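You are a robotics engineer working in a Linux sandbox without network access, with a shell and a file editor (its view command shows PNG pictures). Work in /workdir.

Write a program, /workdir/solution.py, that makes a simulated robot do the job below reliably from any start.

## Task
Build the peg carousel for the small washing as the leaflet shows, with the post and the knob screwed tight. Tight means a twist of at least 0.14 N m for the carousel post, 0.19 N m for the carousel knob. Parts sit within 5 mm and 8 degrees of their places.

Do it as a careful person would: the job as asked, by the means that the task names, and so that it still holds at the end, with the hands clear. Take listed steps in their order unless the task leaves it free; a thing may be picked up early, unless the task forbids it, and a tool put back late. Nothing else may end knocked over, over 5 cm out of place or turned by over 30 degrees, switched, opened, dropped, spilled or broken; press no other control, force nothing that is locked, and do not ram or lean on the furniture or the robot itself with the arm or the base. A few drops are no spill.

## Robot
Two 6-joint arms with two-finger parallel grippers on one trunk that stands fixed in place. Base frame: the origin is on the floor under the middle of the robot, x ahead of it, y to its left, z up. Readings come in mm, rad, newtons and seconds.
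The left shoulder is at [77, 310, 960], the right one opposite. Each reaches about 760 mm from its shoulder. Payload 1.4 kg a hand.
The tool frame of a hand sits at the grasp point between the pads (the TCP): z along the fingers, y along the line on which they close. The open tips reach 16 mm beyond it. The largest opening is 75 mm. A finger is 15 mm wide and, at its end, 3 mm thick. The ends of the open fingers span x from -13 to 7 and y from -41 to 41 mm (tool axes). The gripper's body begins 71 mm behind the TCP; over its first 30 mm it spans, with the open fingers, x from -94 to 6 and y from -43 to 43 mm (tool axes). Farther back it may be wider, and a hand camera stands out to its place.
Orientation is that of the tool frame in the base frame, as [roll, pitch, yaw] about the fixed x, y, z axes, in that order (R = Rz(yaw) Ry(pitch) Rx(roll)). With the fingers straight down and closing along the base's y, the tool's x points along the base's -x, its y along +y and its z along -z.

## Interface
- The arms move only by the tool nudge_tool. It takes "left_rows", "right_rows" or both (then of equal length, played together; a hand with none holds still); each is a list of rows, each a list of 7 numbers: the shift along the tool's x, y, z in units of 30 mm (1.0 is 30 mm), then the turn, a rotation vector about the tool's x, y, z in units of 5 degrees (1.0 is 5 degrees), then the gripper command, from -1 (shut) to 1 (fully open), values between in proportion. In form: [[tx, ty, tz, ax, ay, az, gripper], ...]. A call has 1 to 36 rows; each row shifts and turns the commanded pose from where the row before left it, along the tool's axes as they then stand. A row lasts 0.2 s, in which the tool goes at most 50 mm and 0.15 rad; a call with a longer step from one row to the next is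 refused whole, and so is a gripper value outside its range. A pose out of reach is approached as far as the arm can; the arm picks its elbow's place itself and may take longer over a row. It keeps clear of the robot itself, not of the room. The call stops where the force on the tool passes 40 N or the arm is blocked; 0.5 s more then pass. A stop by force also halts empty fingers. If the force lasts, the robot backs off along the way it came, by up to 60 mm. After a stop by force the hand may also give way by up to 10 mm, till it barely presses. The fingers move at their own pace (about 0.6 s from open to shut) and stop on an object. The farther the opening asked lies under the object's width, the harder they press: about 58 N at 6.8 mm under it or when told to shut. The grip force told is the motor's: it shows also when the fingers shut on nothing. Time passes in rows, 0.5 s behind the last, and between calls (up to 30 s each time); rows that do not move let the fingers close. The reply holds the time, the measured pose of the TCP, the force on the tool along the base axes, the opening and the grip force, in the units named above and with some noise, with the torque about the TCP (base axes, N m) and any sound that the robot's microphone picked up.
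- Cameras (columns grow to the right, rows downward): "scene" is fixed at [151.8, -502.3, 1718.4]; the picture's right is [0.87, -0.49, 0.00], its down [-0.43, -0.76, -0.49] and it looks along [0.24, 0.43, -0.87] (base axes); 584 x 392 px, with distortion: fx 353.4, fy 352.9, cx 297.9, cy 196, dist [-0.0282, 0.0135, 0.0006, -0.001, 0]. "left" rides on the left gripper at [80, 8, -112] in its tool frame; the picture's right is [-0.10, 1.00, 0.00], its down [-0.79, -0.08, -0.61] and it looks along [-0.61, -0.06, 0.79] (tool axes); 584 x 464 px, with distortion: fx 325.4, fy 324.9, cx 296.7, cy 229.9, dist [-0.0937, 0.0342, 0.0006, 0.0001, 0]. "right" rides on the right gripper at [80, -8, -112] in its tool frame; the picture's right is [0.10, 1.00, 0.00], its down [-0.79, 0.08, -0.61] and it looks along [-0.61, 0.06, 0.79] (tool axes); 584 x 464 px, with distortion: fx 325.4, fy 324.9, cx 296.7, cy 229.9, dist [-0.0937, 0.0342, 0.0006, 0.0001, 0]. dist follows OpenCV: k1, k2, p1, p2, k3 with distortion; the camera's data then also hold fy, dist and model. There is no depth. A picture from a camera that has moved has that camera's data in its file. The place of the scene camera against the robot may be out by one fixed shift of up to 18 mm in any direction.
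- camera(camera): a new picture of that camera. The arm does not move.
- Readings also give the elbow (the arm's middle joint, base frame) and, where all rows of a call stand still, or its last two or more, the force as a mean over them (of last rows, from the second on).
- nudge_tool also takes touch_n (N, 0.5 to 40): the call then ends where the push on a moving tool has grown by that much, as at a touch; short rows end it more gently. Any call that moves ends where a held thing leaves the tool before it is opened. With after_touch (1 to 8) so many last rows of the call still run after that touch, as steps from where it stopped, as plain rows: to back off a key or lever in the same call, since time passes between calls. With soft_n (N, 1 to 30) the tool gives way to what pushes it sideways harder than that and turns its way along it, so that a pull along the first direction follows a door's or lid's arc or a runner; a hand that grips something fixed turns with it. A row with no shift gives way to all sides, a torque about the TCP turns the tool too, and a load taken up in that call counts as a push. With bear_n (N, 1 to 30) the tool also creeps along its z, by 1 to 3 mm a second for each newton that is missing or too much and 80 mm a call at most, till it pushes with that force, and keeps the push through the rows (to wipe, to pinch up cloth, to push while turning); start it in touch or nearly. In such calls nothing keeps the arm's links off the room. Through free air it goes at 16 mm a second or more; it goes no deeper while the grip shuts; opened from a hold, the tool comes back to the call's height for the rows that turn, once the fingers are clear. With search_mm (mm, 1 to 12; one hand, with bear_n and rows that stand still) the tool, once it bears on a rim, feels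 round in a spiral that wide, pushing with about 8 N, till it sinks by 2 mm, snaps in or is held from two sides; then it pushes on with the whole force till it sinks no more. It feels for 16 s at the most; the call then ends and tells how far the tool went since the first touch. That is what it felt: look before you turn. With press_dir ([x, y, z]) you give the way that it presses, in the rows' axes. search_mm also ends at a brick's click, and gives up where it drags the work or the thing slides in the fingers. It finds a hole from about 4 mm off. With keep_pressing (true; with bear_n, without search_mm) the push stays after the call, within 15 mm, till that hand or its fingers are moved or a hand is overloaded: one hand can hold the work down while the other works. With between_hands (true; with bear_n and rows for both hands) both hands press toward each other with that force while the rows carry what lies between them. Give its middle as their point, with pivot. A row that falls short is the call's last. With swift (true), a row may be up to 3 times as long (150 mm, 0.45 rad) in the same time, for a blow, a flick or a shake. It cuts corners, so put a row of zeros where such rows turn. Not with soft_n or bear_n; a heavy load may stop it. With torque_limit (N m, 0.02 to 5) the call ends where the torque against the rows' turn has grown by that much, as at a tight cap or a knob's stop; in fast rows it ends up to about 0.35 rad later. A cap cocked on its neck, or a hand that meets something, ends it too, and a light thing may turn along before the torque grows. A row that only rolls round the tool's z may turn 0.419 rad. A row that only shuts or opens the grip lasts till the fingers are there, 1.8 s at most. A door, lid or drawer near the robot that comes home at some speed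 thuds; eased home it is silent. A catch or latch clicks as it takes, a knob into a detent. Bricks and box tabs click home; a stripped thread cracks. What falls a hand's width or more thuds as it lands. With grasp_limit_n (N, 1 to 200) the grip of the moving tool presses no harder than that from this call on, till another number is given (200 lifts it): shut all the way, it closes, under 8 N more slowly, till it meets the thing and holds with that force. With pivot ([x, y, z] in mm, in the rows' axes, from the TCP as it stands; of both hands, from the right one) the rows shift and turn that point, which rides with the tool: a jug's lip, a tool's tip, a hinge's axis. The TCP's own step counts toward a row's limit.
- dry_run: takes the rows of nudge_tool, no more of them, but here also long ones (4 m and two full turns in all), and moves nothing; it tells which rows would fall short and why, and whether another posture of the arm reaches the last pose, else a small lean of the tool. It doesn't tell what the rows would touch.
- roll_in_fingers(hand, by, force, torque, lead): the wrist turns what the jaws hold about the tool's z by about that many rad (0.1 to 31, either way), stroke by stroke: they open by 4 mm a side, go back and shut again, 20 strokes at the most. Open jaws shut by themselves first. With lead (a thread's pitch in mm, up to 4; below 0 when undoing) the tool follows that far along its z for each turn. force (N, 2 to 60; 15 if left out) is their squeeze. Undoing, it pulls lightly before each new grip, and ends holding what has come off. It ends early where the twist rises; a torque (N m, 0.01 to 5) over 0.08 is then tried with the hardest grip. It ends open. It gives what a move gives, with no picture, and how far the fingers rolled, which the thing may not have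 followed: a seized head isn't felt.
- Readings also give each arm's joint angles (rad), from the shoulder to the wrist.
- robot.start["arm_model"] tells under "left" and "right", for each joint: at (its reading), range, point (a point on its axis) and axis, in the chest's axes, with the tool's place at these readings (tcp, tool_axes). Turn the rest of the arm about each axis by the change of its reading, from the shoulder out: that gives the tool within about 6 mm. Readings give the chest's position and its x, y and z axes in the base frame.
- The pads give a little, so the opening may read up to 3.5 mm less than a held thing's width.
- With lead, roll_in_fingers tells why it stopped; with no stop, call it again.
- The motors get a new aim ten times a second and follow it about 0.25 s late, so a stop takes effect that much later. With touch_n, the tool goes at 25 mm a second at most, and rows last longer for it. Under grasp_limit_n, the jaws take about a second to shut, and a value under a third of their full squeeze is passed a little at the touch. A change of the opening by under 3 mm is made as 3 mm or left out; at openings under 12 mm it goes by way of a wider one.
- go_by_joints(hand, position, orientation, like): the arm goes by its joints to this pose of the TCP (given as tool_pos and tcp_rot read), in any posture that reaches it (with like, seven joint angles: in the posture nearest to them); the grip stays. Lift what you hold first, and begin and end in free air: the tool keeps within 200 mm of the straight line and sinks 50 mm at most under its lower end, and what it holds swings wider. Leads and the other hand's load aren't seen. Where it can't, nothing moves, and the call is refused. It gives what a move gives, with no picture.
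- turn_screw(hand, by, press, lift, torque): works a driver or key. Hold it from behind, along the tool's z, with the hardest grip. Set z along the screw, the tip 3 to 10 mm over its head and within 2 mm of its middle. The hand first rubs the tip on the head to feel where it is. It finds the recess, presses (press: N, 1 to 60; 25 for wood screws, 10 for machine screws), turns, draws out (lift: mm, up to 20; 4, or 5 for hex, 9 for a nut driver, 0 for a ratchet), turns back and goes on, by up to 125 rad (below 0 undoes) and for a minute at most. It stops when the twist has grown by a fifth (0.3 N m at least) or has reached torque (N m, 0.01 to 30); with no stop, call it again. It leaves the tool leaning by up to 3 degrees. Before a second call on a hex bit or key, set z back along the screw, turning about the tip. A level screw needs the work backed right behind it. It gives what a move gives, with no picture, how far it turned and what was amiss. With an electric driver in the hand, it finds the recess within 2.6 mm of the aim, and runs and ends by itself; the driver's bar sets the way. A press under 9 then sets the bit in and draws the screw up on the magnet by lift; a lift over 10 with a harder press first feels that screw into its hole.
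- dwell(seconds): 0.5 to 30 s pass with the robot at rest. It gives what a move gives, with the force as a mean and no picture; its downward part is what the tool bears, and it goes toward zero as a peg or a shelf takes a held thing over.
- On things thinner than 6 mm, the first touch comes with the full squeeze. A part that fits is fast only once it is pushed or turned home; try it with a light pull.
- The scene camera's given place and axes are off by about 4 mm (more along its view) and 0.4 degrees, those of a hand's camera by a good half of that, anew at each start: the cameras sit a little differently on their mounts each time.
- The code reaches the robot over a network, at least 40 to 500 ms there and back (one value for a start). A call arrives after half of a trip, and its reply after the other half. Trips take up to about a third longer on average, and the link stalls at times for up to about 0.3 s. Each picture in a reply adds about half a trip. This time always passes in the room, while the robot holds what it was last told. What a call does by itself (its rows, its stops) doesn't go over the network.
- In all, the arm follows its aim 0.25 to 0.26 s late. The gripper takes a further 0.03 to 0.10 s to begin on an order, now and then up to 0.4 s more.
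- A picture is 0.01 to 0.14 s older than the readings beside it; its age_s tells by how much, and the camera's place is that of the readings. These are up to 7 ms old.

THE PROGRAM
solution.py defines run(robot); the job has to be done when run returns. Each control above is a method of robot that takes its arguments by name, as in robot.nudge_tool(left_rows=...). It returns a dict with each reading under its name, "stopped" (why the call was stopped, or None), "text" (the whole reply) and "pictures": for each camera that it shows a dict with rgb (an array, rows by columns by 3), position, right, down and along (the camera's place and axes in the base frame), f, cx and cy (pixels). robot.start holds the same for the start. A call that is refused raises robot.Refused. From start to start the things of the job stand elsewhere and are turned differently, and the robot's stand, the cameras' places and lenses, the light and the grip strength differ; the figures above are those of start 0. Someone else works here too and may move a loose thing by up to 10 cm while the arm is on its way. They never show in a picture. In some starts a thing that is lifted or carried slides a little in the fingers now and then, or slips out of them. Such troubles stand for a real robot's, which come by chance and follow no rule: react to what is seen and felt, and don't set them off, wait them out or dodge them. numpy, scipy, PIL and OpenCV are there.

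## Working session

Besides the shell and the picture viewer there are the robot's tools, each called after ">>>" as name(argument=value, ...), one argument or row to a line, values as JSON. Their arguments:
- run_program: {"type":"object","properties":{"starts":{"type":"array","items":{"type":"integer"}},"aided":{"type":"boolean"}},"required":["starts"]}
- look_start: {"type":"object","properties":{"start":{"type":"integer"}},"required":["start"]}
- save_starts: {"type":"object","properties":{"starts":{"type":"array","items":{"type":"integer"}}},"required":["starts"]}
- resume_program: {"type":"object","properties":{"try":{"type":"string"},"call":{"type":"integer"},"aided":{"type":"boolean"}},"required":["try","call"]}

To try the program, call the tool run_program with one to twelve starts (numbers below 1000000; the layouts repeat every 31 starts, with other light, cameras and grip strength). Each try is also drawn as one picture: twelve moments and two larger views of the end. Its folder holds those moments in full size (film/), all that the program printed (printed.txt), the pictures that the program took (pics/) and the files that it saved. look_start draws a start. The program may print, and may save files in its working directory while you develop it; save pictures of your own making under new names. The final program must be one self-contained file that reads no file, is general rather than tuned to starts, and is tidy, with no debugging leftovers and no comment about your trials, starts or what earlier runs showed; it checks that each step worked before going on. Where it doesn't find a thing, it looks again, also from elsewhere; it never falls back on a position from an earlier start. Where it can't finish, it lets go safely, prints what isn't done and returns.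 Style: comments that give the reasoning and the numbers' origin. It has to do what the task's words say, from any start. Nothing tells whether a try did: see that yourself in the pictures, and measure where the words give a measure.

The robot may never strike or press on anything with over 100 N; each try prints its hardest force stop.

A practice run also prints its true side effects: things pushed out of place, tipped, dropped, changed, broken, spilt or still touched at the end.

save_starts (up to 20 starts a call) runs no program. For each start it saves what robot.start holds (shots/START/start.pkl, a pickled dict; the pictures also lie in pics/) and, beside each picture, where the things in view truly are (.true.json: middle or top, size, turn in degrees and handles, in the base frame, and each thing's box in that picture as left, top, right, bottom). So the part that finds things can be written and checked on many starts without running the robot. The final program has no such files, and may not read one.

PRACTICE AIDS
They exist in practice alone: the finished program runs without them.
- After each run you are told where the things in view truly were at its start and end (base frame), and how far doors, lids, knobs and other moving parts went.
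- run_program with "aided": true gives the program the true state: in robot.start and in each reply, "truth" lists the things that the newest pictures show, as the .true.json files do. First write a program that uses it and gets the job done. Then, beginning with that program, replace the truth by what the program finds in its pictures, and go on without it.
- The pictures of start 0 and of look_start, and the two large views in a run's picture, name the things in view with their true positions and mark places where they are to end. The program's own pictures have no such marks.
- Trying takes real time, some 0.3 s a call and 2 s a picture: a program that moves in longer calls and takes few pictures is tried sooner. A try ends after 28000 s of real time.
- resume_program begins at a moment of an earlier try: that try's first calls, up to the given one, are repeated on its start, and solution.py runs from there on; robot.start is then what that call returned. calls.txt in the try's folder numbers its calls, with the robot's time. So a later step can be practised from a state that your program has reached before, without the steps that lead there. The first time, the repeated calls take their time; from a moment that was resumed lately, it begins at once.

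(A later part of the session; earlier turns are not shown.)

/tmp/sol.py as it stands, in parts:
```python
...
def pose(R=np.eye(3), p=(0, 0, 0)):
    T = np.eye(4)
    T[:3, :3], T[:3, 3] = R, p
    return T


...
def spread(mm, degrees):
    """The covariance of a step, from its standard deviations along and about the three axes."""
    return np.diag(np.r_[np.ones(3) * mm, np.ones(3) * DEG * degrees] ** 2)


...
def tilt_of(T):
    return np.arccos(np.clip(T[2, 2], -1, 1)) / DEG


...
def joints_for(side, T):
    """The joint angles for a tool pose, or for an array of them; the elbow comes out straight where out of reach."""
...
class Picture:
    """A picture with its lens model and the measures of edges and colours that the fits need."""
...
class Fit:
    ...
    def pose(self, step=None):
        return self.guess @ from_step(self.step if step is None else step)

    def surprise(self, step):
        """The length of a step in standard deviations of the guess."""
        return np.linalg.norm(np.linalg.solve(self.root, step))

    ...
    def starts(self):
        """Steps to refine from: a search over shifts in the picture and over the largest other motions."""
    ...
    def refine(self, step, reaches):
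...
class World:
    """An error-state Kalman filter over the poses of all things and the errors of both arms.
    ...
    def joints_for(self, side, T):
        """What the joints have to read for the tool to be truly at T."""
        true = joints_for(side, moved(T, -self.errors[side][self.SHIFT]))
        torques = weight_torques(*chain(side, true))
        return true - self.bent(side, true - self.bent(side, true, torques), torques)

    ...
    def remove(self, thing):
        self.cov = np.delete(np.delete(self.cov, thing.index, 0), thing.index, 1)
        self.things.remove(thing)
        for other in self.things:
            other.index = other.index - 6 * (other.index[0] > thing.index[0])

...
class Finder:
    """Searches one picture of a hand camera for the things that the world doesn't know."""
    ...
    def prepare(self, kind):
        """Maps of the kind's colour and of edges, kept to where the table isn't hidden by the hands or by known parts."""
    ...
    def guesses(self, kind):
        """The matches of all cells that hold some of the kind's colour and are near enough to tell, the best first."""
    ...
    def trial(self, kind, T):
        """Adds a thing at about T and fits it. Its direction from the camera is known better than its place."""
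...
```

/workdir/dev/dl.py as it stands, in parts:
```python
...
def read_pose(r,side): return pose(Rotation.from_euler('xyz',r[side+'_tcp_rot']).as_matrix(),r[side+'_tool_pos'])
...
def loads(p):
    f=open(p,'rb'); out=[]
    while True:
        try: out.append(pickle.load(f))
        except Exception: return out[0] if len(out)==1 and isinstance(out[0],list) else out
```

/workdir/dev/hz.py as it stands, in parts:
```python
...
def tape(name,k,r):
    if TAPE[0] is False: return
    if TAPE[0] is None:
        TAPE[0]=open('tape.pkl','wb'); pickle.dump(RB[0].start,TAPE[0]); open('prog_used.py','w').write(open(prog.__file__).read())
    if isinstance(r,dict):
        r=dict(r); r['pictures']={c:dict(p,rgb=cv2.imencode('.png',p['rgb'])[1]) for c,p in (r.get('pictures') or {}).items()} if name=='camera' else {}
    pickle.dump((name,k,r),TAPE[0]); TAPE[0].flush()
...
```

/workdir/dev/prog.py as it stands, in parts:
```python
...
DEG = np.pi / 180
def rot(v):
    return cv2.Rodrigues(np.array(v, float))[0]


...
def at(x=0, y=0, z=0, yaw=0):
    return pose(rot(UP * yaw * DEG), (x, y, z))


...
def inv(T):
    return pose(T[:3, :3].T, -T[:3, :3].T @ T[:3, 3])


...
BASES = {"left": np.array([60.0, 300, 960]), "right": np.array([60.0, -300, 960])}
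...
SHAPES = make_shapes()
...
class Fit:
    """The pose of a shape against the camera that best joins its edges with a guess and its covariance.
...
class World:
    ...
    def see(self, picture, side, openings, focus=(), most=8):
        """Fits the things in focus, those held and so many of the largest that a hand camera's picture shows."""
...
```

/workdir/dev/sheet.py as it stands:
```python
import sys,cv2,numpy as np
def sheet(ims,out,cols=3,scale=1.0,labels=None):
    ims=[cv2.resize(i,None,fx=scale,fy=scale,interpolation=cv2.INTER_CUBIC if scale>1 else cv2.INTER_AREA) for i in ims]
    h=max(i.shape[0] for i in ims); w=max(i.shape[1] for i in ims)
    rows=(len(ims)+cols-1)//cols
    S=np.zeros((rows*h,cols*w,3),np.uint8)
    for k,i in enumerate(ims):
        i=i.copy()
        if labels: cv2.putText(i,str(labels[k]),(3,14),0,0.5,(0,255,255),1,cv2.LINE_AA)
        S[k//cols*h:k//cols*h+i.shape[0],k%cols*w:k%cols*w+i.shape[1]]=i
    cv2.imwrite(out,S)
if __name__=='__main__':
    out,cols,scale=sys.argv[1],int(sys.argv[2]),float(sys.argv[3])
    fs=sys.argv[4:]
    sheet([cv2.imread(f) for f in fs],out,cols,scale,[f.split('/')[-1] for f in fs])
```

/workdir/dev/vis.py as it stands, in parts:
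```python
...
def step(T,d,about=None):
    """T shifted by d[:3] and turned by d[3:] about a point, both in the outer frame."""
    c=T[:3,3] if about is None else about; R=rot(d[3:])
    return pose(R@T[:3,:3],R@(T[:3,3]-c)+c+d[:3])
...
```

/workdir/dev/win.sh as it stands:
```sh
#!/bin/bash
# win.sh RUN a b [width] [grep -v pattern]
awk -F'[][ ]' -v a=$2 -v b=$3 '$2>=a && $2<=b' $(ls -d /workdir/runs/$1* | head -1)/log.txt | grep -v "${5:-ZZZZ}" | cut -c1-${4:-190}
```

```bash
cd /workdir/dev; cat rp.py | head -40 | cut -c1-220; cat > t28.py <<'EOF'
from dl import *; import glob
run=glob.glob('/workdir/runs/036_start10')[0]; T=loads(run+'/tape.pkl')
def get(i):
    n,k,r=T[i]; p=dict(r['pictures']['right']); p['rgb']=cv2.imdecode(p['rgb'],1); return Picture(p)
P=get(3); print(P.rgb[464-348,584-335])
C=pose(rot(np.array([2.98,-4.49,-.24])*DEG)@P.given[:3,:3],P.given[:3,3]+[-18,1,-1])
for k,X in (('dish',at(522,-113,761)),('disc',at(445,-224,761)),('foot',at(530,133,755)),('peg',at(298,-67,761,-88)),('peg',at(360,-64,761,-88)),('peg',at(363,-126,761,-88))):
    f=Fit(P,SHAPES[k],inv(C)@X,spread(6,1),[]); print(k,round(f.quality,2),f.step[:3],round(np.linalg.norm(f.pose()[:3,3])/np.linalg.norm(f.guess[:3,3]),3),round(np.linalg.norm(f.guess[:3,3])))
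W=World({s:joints_for(s,read_pose(T[2][2],s)) for s in BASES}); op={s:75 for s in BASES}
W.see(P,'right',op); F=Finder(W,P,'right',op,.8)
for kind in ('dish','peg'):
    F.prepare(kind)
    for sc,px,X in F.guesses(kind)[:4]:
        if tilt_of(X)>45: continue
        th,f=F.trial(kind,X); W.remove(th); print(kind,px,'q %.2f d %.0f->%.0f reach %d sur %.1f'%(f.quality,np.linalg.norm(f.guess[:3,3]),np.linalg.norm(f.pose()[:3,3]),f.reach,f.surprise(f.step)),f.step[3:]/DEG,[(round(f.refine(s,r)[0],2),round(np.linalg.norm(f.pose(s)[:3,3]))) for s,r in f.starts()])
EOF
python3 t28.py
```

```text
"""replay(run, n): runs the program snapshot of a run offline up to call n and returns the Builder"""
import sys,glob,importlib.util,os,pickle
def replay(run,n,current=False):
    d=glob.glob('/workdir/runs/%s*'%run)[0]
    if not current:
        spec=importlib.util.spec_from_file_location('prog',d+'/prog_used.py'); m=importlib.util.module_from_spec(spec); sys.modules['prog']=m; spec.loader.exec_module(m)
    import hz,cv2
    ck='/tmp/rp_%s_%d.pkl'%(os.path.basename(d),n)
    T=hz.loads(d+'/tape.pkl'); hz.TAPE[0]=False; hz.LOG[0]=open('/tmp/rp_log.txt','w')
    class Stop(BaseException): pass
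    class Fake:
        class Refused(Exception): pass
        start=T[0]; i=0; limit=n
        def __getattr__(s,name):
            def g(**k):
                if s.i>=s.limit: raise Stop
                s.i+=1; nm,kk,r=T[s.i]; assert nm==name,(s.i,nm,name)
                if isinstance(r,str): raise s.Refused(r)
                return dict(r,pictures={c:dict(p,rgb=cv2.imdecode(p['rgb'],1)) for c,p in r['pictures'].items()})
            return g
    fake=Fake()
    if os.path.exists(ck) and not current:
        M=pickle.load(open(ck,'rb')); fake.i=n; M.rig.robot=hz.RB[0]=hz.Counted(fake,n)
        for t in M.world.things: t.shape=hz.SHAPES[t.kind]
    else:
        M=hz.Builder(hz.begin(fake))
        try: M.build()
        except Stop: pass
        rb=M.rig.robot; M.rig.robot=None; pickle.dump(M,open(ck,'wb')); M.rig.robot=rb
    fake.limit=10**9; M.tape=T
    return M
[169 178 177]
dish 0.6 [ 0.58 -0.68  4.63] 0.996 582
disc 0.65 [-6.95 -0.5   9.52] 0.978 517
foot 0.83 [-1.11 -1.2  10.94] 0.989 671
peg 0.61 [-0.44  0.02  4.32] 0.993 439
peg 0.61 [0.29 1.68 4.32] 0.995 476
peg 0.66 [1.05 0.13 3.51] 0.994 465
dish [125  56] q 0.61 d 521->580 reach 11 sur 2.8 [-2.05  3.75  0.3 ] [(0.61, 588), (0.61, 601), (0.43, 519), (0.45, 552)]
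dish [128  55] q 0.57 d 516->581 reach 11 sur 4.3 [-3.34  2.67 -0.78] [(0.59, 591), (0.58, 580), (0.43, 515), (0.47, 544)]
dish [130  64] q 0.57 d 546->587 reach 11 sur 5.8 [-1.25  3.67 -1.33] [(0.47, 587), (0.39, 539), (0.37, 586)]
peg [149  56] q 0.69 d 477->484 reach 11 sur 1.0 [-0.58  0.61 16.12] [(0.69, 477), (0.74, 480)]
peg [167  22] q 0.73 d 416->422 reach 12 sur 1.0 [  0.5   -0.07 -12.16] [(0.75, 417), (0.7, 416)]
```

```bash
cd /workdir/dev; grep -n "missing\|SURVEY\|knob" /workdir/runs/036_start14/log.txt | cut -c1-200 | head -24;  ./win.sh 036_start14 770 777 170 | grep -v "find arm" | head -30; ./win.sh 036_start14 105 122 170
```

```text
8:[3 5s] find knob [149  94] 0.25/1.0/0
9:[3 5s] find knob [165  93] 0.37/1.0/0
31:[3 5s] missing ['dish', 'arm', 'knob', 'peg', 'disc', 'foot', 'post', 'arm tray', 'peg tray'] [[616.  34. 763.]
55:[5 16s] missing ['arm', 'knob', 'peg', 'disc', 'post', 'arm tray', 'peg tray'] [[476.  45. 809.]
66:[7 21s] missing ['arm', 'knob', 'peg', 'post', 'arm tray', 'peg tray'] [[497.  85. 809.]
74:[9 27s] missing ['arm', 'knob', 'peg', 'post', 'arm tray', 'peg tray'] [[449.  99. 771.]
84:[11 32s] missing ['arm', 'knob', 'peg', 'post', 'arm tray', 'peg tray'] [[499.  84. 809.]
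101:[13 37s] missing ['arm', 'knob', 'peg', 'post', 'arm tray'] [[376.  20. 809.]]
111:[15 46s] missing ['arm', 'knob', 'peg', 'post', 'arm tray'] [[227.  90. 771.]]
121:[17 54s] missing ['arm', 'knob', 'post', 'arm tray'] []
130:[19 63s] missing ['arm', 'knob', 'post', 'arm tray'] [[664. -81. 864.]
134:[21 71s] missing ['arm', 'knob', 'arm tray'] []
136:[24 77s] missing ['arm', 'knob', 'arm tray'] []
146:[26 82s] find knob [182 125] 0.51/0.8/0
147:[26 82s] find knob [128 156] 0.63/0.9/0
148:[26 82s] find knob [227 112] 0.34/1.0/0
149:[26 82s] find knob [223  99] 0.35/1.0/0
150:[26 82s] missing ['arm', 'knob', 'arm tray'] [[496. 619. 789.]
161:[28 93s] find knob [108  91] 0.88/0.9/0
163:[28 93s] look 15 left fing 0.79/0.0 arm 0.84/0.1 arm 0.86/0.2 arm 0.84/0.1 arm 0.90/0.1 arm t 0.85/1.5 arm 0.81/0.1 knob 0.86/0.1
164:[28 93s] missing [] []
165:[28 93s] SURVEY hub:8 dish:8 peg:8 foot:9 peg:8 peg:8 disc:9 peg:8 peg:8 peg tray post peg:8 leaflet arm:9 arm:9 arm:9 arm:8 arm:9 arm:9 knob arm tray
436:[458 743s] look 133 left arm 0.78/2.2 arm 0.91/1.1 arm 0.89/0.1 arm t 0.46/0.3 arm 0.91/0.3 knob 0.82/0.2
439:[466 751s] look 135 left arm* 0.80/1.4 arm 0.90/1.1 arm 0.89/0.4 arm 0.91/0.2 arm t 0.33/0.1 knob 0.72/0.0
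[770 1148s] look 218 right fing 0.84/0.0 hub 0.73(c0.3)/0.2 disc* 0.84/0.3 dish 0.63/0.1 arm 0.72/0.1 arm 0.81/0.1 arm 0.76/0.0 arm 0.81/0.1 arm 0.77/0.0
[770 1148s] probe [-0.03 -0.36  6.51] [0.8, 0.5, 0.5]
[772 1149s] look 219 right fing 0.83/0.0 hub 0.68(c0.2)/0.3 disc* 0.87/0.3 dish 0.61/0.1 arm 0.38/0.1 arm 0.30/0.0 arm 0.33/0.0 arm 0.29/0.0 arm 0.34/0.0
[772 1149s] pushed [ 0.69 -0.37  0.26] [-0.3, 1.4, 4.2]
[776 1152s] look 220 right fing 0.84/0.0 hub 0.72(c0.1)/0.3 disc 0.77/1.1 dish 0.64/0.2 arm 0.75/0.4 arm 0.83/1.0 arm 0.82/1.1 arm 0.82/0.7 arm 0.78/0.6
[776 1152s] look 221 left fing 0.83/0.0 disc 0.88/0.8 hub 0.84(c0.4)/0.4 arm 0.95/0.5 arm 0.85/1.5 arm 0.68/0.1 arm 0.73/0.3 arm 0.71/0.4 arm 0.59(c0.0)/0.3
[776 1152s] after True [ 0.33 -0.11  0.85 -0.09 -0.07 -0.  ]
[776 1152s] CHECKPOINT 10 776
[776 1152s] ===== fitting the knob
[776 1152s] plan 31.32 left knob grasp 20 spin 0 2
[776 1152s] plan 30.65 left knob grasp 20 spin 0 2
[776 1152s] plan 67.37 left knob grasp 30 spin 0 42
[776 1152s] plan 31.02 left knob grasp 20 spin 0 2
[776 1152s] plan 31.13 left knob grasp 20 spin 0 2
[776 1152s] plan 30.94 left knob grasp 20 spin 0 2
[776 1152s] plan 56.85 left knob grasp 40 spin 0 31
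[776 1152s] plan 43.57 left knob grasp 20 spin 0 16
[776 1152s] plan 45.82 left knob grasp 30 spin 0 19
[776 1152s] plan 58.63 left knob grasp 30 spin 0 33
[776 1152s] plan 33.91 left knob grasp 20 spin 0 2
[776 1152s] plan 46.44 left knob grasp 30 spin 0 18
[776 1152s] plan 30.82 left knob grasp 20 spin 0 2
[776 1152s] plan 33.86 left knob grasp 20 spin 0 2
[776 1152s] plan 56.52 left knob grasp 40 spin 0 27
[776 1152s] plan 44.59 left knob grasp 30 spin 0 16
[776 1152s] plan 36.61 left knob grasp 20 spin 0 2
[776 1152s] plan 45.66 left knob grasp 30 spin 0 19
[776 1152s] plan 35.7 left knob grasp 20 spin 0 2
[776 1152s] plan 33.96 left knob grasp 20 spin 0 2
[776 1152s] plan 36.88 left knob grasp 30 spin 0 2
[105 219s] arrive right [23. 28. 96. -5. -7. -3.] [-1.  1. -1.  1.  1. -1.] [ 0.01  0.01 -0.1   0.18  0.11  0.14] miss [ 0.1 -0.3 -0.1]
[106 219s] look 37 right post 0.82/1.5
[110 224s] look 38 right post* 0.80/0.6
[110 224s] in hand [-0.12  0.21 -0.52  0.85  0.39 -0.02]
[110 224s] TROUBLE the post sits so in the fingers that it can't be brought in
[111 224s] look 39 right post* 0.81/0.2
[114 230s] look 40 left fing 0.79/0.0 dish 0.93/1.5 foot 0.86(c0.0)/0.2 hub 0.82/1.8 disc 0.76/0.1 peg 0.87/0.0 peg 0.87/0.1 peg 0.90/0.0
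[114 230s] ===== fitting the post
[114 230s] TROUBLE the post sits so in the fingers that it can't be brought in
[115 230s] look 41 right post* 0.81/0.2
[117 233s] look 42 left fing 0.90/0.0 dish 0.96/1.0 disc 0.79/1.1 foot 0.83/0.2 hub 0.81/0.0 peg 0.92/0.0 peg 0.91/0.0 peg 0.86/0.0
[119 240s] view [ 0.41 -0.89 -0.21]
[121 240s] look 43 left fing 0.92/0.0 hub 0.85/2.8 disc 0.81/0.5 peg t 0.79/0.3 peg 0.79/0.3 peg 0.89/0.5 peg 0.88/0.3 post* 0.91/2.9
[121 240s] look 44 right post* 0.79/0.9
```

```bash
cd /workdir/dev; ./win.sh 036_start30 1200 1215 170 | grep -v "find arm" | head -50;  ./win.sh 036_start23 920 940 260
```

```text
[1200 1833s] arrive left [-40.  38.  91.  15. -22. -30.] [-1.  1. -1.  1.  1.  1.] [-0.07  0.16 -0.36  0.35  0.23 -0.07] miss [-0.5  0.3  0. ]
[1201 1833s] look 325 left peg t 0.72/2.9 peg 0.76/0.1
[1205 1838s] look 326 left peg t 0.71/2.4 peg* 0.80/1.2
[1205 1838s] in hand [ 0.8  -0.74  0.04 -1.07 -0.5  -0.16]
[1206 1843s] TEXT ['heard: thud', 'stopped in row 13 (left hand): the held thing left the tool; the commanded pose is now the measured one'] | stopped
[1206 1843s] TROUBLE the hand met something
[1207 1843s] look 327 left peg* 0.08(c0.0)/0.1
[1212 1852s] look 328 left fing 0.87/0.0 disc 0.78/0.7 hub 0.84(c0.3)/0.1 dish 0.91/0.4 arm 0.64/0.5 arm 0.89/1.2 arm 0.83/0.4 arm 0.88/0.0 peg 0.85/0.4 peg 0.82/0.4 arm 
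[1212 1852s] ===== fitting the peg
[1214 1858s] look 329 right fing 0.74/0.0 dish 0.78/4.9 foot 0.95/0.2 peg t 0.84/0.8 peg 0.00(c0.0)/0.0
[1214 1858s] find peg [82 81] 0.34/1.0/0 0.70/1.0/85 0.73/1.0/84
[1214 1858s] missing [] []
[1214 1858s] plan 241.59 right peg grasp 50 spin -120 16
[1214 1858s] plan 188.72 right peg grasp 70 spin -70 12
[1214 1858s] plan 245.57 right peg grasp 50 spin -120 16
[1214 1858s] plan 251.32 right peg grasp 50 spin -120 15
[1214 1858s] plan 189.9 left peg grasp 50 spin -180 10
[1214 1858s] plan 187.08 left peg grasp 50 spin -60 10
[1214 1858s] plan 249.41 right peg grasp 50 spin -120 17
[1214 1858s] plan 239.34 right peg grasp 50 spin -120 12
[1214 1858s] plan 240.48 right peg grasp 50 spin -120 15
[1214 1858s] plan 254.38 right peg grasp 50 spin -120 15
[1214 1858s] plan 253.46 right peg grasp 50 spin -120 14
[1214 1858s] plan 182.6 left peg grasp 50 spin -60 11
[1214 1858s] plan 185.75 left peg grasp 50 spin -60 10
[1214 1858s] plan 252.62 right peg grasp 50 spin -120 13
[1214 1858s] plan 184.62 left peg grasp 50 spin -60 7
[1214 1858s] plan 258.17 right peg grasp 50 spin -120 14
[1214 1858s] plan 251.71 right peg grasp 50 spin -120 27
[1214 1858s] plan 174.57 left peg grasp 60 spin -110 7
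[1214 1858s] plan 176.12 left peg grasp 40 spin -180 6
[1214 1858s] plan 243.21 right peg grasp 50 spin -120 12
[1214 1858s] plan 195.27 left peg grasp 50 spin -180 9
[1214 1858s] plan 181.17 right peg grasp 70 spin -60 9
[1214 1858s] plan 186.98 left peg grasp 50 spin -60 5
[1214 1858s] plan 248.94 right peg grasp 50 spin -120 14
[1214 1858s] plan 270.78 right peg grasp 50 spin -120 5
[1214 1858s] plan 165.02 right peg grasp 70 spin -70 3
[1214 1858s] plan 258.21 right peg grasp 50 spin -120 14
[1214 1858s] plan 251.87 right peg grasp 50 spin -120 14
[1214 1858s] plan 184.46 left peg grasp 50 spin -60 5
[1214 1858s] plan 221.56 left peg grasp 40 spin -180 12
[1214 1858s] plan 242.37 right peg grasp 50 spin -120 15
[1214 1858s] plan 191.65 right peg grasp 70 spin -60 13
[1214 1858s] plan 243.07 right peg grasp 50 spin -120 16
[1214 1858s] plan 234.27 right peg grasp 50 spin -120 13
[1214 1858s] plan 181.97 left peg grasp 50 spin -60 8
[1214 1858s] plan 182.21 left peg grasp 50 spin -60 9
[1214 1858s] plan 250.82 right peg grasp 50 spin -120 17
[1214 1858s] plan 247.59 right peg grasp 50 spin -120 13
[920 1360s] look 242 right fing 0.78/0.0 hub 0.78(c0.5)/0.3 disc 0.68/0.1 arm 0.73/0.4 arm 0.78/0.2 arm 0.85/0.6 peg 0.91/1.1 peg 0.89/0.3 arm 0.73/0.1
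[920 1360s] look 243 left arm 0.90/0.8 peg t 0.84/1.2 arm 0.70/0.5 peg 0.83/0.1 peg 0.82/0.1 peg 0.83/0.0
[920 1360s] after True [-0.24 -0.26  0.01  0.05  0.07 -0.4 ]
[920 1360s] CHECKPOINT 14 920
[920 1360s] ===== fitting the peg
[920 1360s] plan 43.28 left peg grasp 30 spin 0 2
[923 1380s] look 244 left peg t 0.82/1.9 peg 0.88(c0.4)/0.2 peg 0.87/0.0 peg 0.81/0.0
[926 1383s] arrive left [-47.  15. 123.  22. -20. -32.] [-1.  1.  1. -1.  1.  1.] [ 0.15 -0.04 -0.13  0.16 -0.34 -0.19] miss [-0.3  0.2 -0.8]
[927 1383s] look 245 left peg t 0.81/2.3 peg 0.85(c0.3)/0.2 peg 0.89/0.1 peg 0.80/0.0
[930 1387s] TEXT ['stops so far: 1, the hardest at 77 N', 'stopped in row 4 (left hand): the force on the tool passed its limit at 77 N (the readings are from after the stop); the commanded pose is now the measured one'] | stopped
[930 1387s] TROUBLE the peg slipped out of the fingers
[931 1387s] look 246 left peg t 0.35/1.0 peg* 0.55(c0.5)/0.9 peg 0.76/3.6 peg 0.50/0.3
[932 1389s] TEXT ['stops so far: 1, the hardest at 77 N'] 
[933 1390s] TEXT ['stops so far: 1, the hardest at 77 N'] 
[934 1397s] TEXT ['stops so far: 1, the hardest at 77 N'] 
[935 1398s] TEXT ['stops so far: 1, the hardest at 77 N'] 
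[936 1398s] look 247 left fing 0.93/0.0 disc 0.82/1.0 hub 0.82(c0.0)/0.2 dish 0.94/0.7 arm 0.87/0.2 arm 0.85/0.4 arm 0.91/0.7 arm 0.91/0.5 arm 0.83(c0.0)/0.1 peg 0.84/0.4 arm 0.90/0.2 knob 0.89/0.7 peg 0.82/9.8 post 0.82/0.1 peg 0.85/0.3 arm t 0.75/0.3 peg 0.8
[936 1398s] ===== fitting the peg
[936 1398s] plan 48.28 left peg grasp 30 spin 0 2
[937 1401s] TEXT ['stops so far: 1, the hardest at 77 N'] 
[938 1407s] TEXT ['stops so far: 1, the hardest at 77 N'] 
[939 1407s] look 248 left peg t 0.36/5.2 peg 0.73/2.4 peg 0.51/1.8 peg 0.89/8.6 peg 0.23/2.0
[940 1408s] TEXT ['stops so far: 1, the hardest at 77 N'] 
```

```bash
cd /workdir/dev; wc -l src/*.py; ls /workdir/runs | tail -20; cat hz.py
```

```text
   203 src/a_geometry.py
   255 src/b_shapes.py
   250 src/c_picture.py
   401 src/d_world.py
   201 src/e_finder.py
   320 src/f_hands.py
   444 src/g_moves.py
   524 src/h_job.py
  2598 total
033_start4
033_start9
034_start0
034_start13
035_start0
035_start12
035_start13
035_start28
035_start29
035_start3
035_start7
035_start8
036_start10
036_start14
036_start19
036_start23
036_start30
036_start34
036_start38
036_start60
"""dev harness: call counting, checkpoints, logs"""
import os, traceback
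from dl import *
class Counted:
    def __init__(s,robot,n=0): s.rb=robot; s.start=robot.start; s.Refused=robot.Refused; s.n=n; s.truth=robot.start.get('truth'); s.pics=0; s.t=robot.start.get('time_s',0)
    def __getattr__(s,name):
        f=getattr(s.rb,name)
        def g(**k):
            s.n+=1
            try: r=f(**k)
            except s.Refused as e: tape(name,k,str(e)); raise
            tape(name,k,r)
            if r.get('truth'): s.truth=r['truth']
            if name=='camera': s.pics+=1
            s.t=r.get('time_s',s.t)
            extra=[l for l in r.get('text','').split('\n') if l and not l.startswith(('left_','right_','time_s','chest','truth','left joints','right joints'))]
            if name!='camera' and (extra or r.get('stopped')): log('TEXT',extra,'| stopped' if r.get('stopped') else '')
            return r
        return g
TAPE=[None]
def tape(name,k,r):
    if TAPE[0] is False: return
    if TAPE[0] is None:
        TAPE[0]=open('tape.pkl','wb'); pickle.dump(RB[0].start,TAPE[0]); open('prog_used.py','w').write(open(prog.__file__).read())
    if isinstance(r,dict):
        r=dict(r); r['pictures']={c:dict(p,rgb=cv2.imencode('.png',p['rgb'])[1]) for c,p in (r.get('pictures') or {}).items()} if name=='camera' else {}
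    pickle.dump((name,k,r),TAPE[0]); TAPE[0].flush()
LOG=[None]; RB=[None]; LOOKS=[]
def log(*a):
    if LOG[0] is None: LOG[0]=open('log.txt','w')
    print('[%d %.0fs]'%(RB[0].n,RB[0].t) if RB[0] else '',*a,file=LOG[0],flush=True)
def say(*a): log(*a); print(*a)
_fit=World.fit; _see=World.see; FITS=[]
def fit(s,picture,side,thing,others,*a,**k):
    f=_fit(s,picture,side,thing,others,*a,**k)
    if f.count>=12: FITS.append('%s%s %.2f%s/%.1f'%((thing.kind[:5] if thing else 'fing'),'*' if thing and thing.holder else '',f.quality,'' if f.colour>.6 else '(c%.1f)'%f.colour,np.linalg.norm(f.step[:3])))
    return f
def see(s,picture,side,openings,*a,**k):
    FITS.clear(); r=_see(s,picture,side,openings,*a,**k)
    if RB[0]:
        log('look',len(LOOKS),side,' '.join(FITS)); back=inv(s.tool(side)@s.mount(side))
        LOOKS.append(dict(pic=RB[0].pics,side=side,open=dict(openings),tools={h:back@s.tool(h) for h in BASES},things=[(t.kind,back@s.place(t)) for t in s.things],lens=(picture.focal,picture.centre,picture.dist)))
        TAPE[0] is False or (cv2.imwrite('look%03d.png'%(len(LOOKS)-1),picture.rgb[...,::-1]),pickle.dump(LOOKS[-1],open('looks.pkl','ab')))
    return r
World.fit=fit; World.see=see
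def checkpoint(obj,name):
    rig=getattr(obj,'rig',obj); rb=rig.robot; rig.robot=None
    pickle.dump((obj,rb.n),open('ck_%s.pkl'%name,'wb')); rig.robot=rb; log('CHECKPOINT',name,rb.n)
def begin(robot,ck=None):
    if ck:
        obj,n=pickle.load(open(ck,'rb')); RB[0]=Counted(robot,n); rig=getattr(obj,'rig',obj); rig.robot=RB[0]
        for t in rig.world.things: t.shape=SHAPES[t.kind]
        for h in rig.hands.values(): h.__dict__.setdefault('sure',False)
        return obj
    RB[0]=Counted(robot); return RB[0]
def compare(world,kinds=None):
    out=[]
    for k,T,t in truth_poses(RB[0].truth or []):
        if kinds and k not in kinds or not world.all(k): continue
        c=lambda th:apply(world.place(th),(th.shape.low+th.shape.high)/2)
        th=min(world.all(k),key=lambda th:np.linalg.norm(c(th)-t['centre']))
        out.append('%s %s tilt %s yaw %s d%s'%(k,np.array(t['centre']),t['tilt'],t['yaw'],(c(th)-t['centre']).round(1)))
    return '; '.join(out)
_arr=Hand.arrive
def arrive(s,T,*a,**k):
    q=s.joints(T); r=_arr(s,T,*a,**k)
    log('arrive',s.side,(q/DEG).round(0),s.way,((q-s.world.joints[s.side])/DEG).round(2),'miss',(s.tool()[:3,3]-T[:3,3]).round(1)); return r
Hand.arrive=arrive
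def st(h): return '%s p%s op %.1f F%s M%s'%(h.side,h.tool()[:3,3].round(1),h.reading('opening'),h.reading('contact_force'),h.reading('ft_torque'))
def deg(s): return (s*[1,1,1,1/DEG,1/DEG,1/DEG]).round(2)

TROUBLES=[]
def _note(*a):
    if a[0]=='TROUBLE': TROUBLES.append(a)
    log(*[np.round(x,2) if isinstance(x,(np.ndarray,float)) else x for x in a])
prog.note=_note
def listing(W):
    TP=truth_poses(RB[0].truth or []); out=[]
    for th in W.things:
        c=apply(W.place(th),(th.shape.low+th.shape.high)/2); m=[(np.linalg.norm(c-t['centre']),t) for k,T,t in TP if k==th.kind]
        n=th.kind+('?' if th.doubted else '')+('' if tilt_of(th.T)<3 else '(%.0f)'%tilt_of(th.T))
        if m: d,tt=min(m,key=lambda x:x[0]); out.append('%s:%.0f%s'%(n,d,'' if abs(tt['tilt']-tilt_of(th.T))<5 else '!T'))
        else: out.append(n)
    return ' '.join(out)
def full(robot,stop=None,ck=None,most=5,tmax=2300):
    M=begin(robot,ck) if ck else Builder(begin(robot)); W=M.world; t0=time.time()
    sv=Builder.survey; ns=Builder.next_step
    def survey(s):
        if ck: return
        sv(s); log('SURVEY',listing(W))
        if stop=='survey': raise Trouble('stop')
    last=[None]
    def next_step(s):
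        if len(TROUBLES)>most or RB[0].t>tmax: raise Trouble('cap')
        r=ns(s); key=(r and r[0],sum(t.fitted for t in W.things))
        if key!=last[0] and not any(h.held for h in s.hands.values()):
            last[0]=key; checkpoint(s,'%02d%s'%(key[1],'t' if r and 'tight' in r[0] else '' if 'foot' in s.done else 'f'))
            if stop and r and stop in r[0]: raise Trouble('stop')
        return r
    Builder.survey=survey; Builder.next_step=next_step
    try: M.build()
    except Exception:
        log(traceback.format_exc()); say('EXC',traceback.format_exc().split('\n')[-2][-150:])
    Builder.next_step=ns
    log(listing(W)); checkpoint(M,'end')
    try: M.finish()
    except Exception: log(traceback.format_exc()); say('EXC finish')
    say('%.0fs real, %.0fs robot, fitted %d'%(time.time()-t0,RB[0].t,sum(t.fitted for t in W.things)))
```

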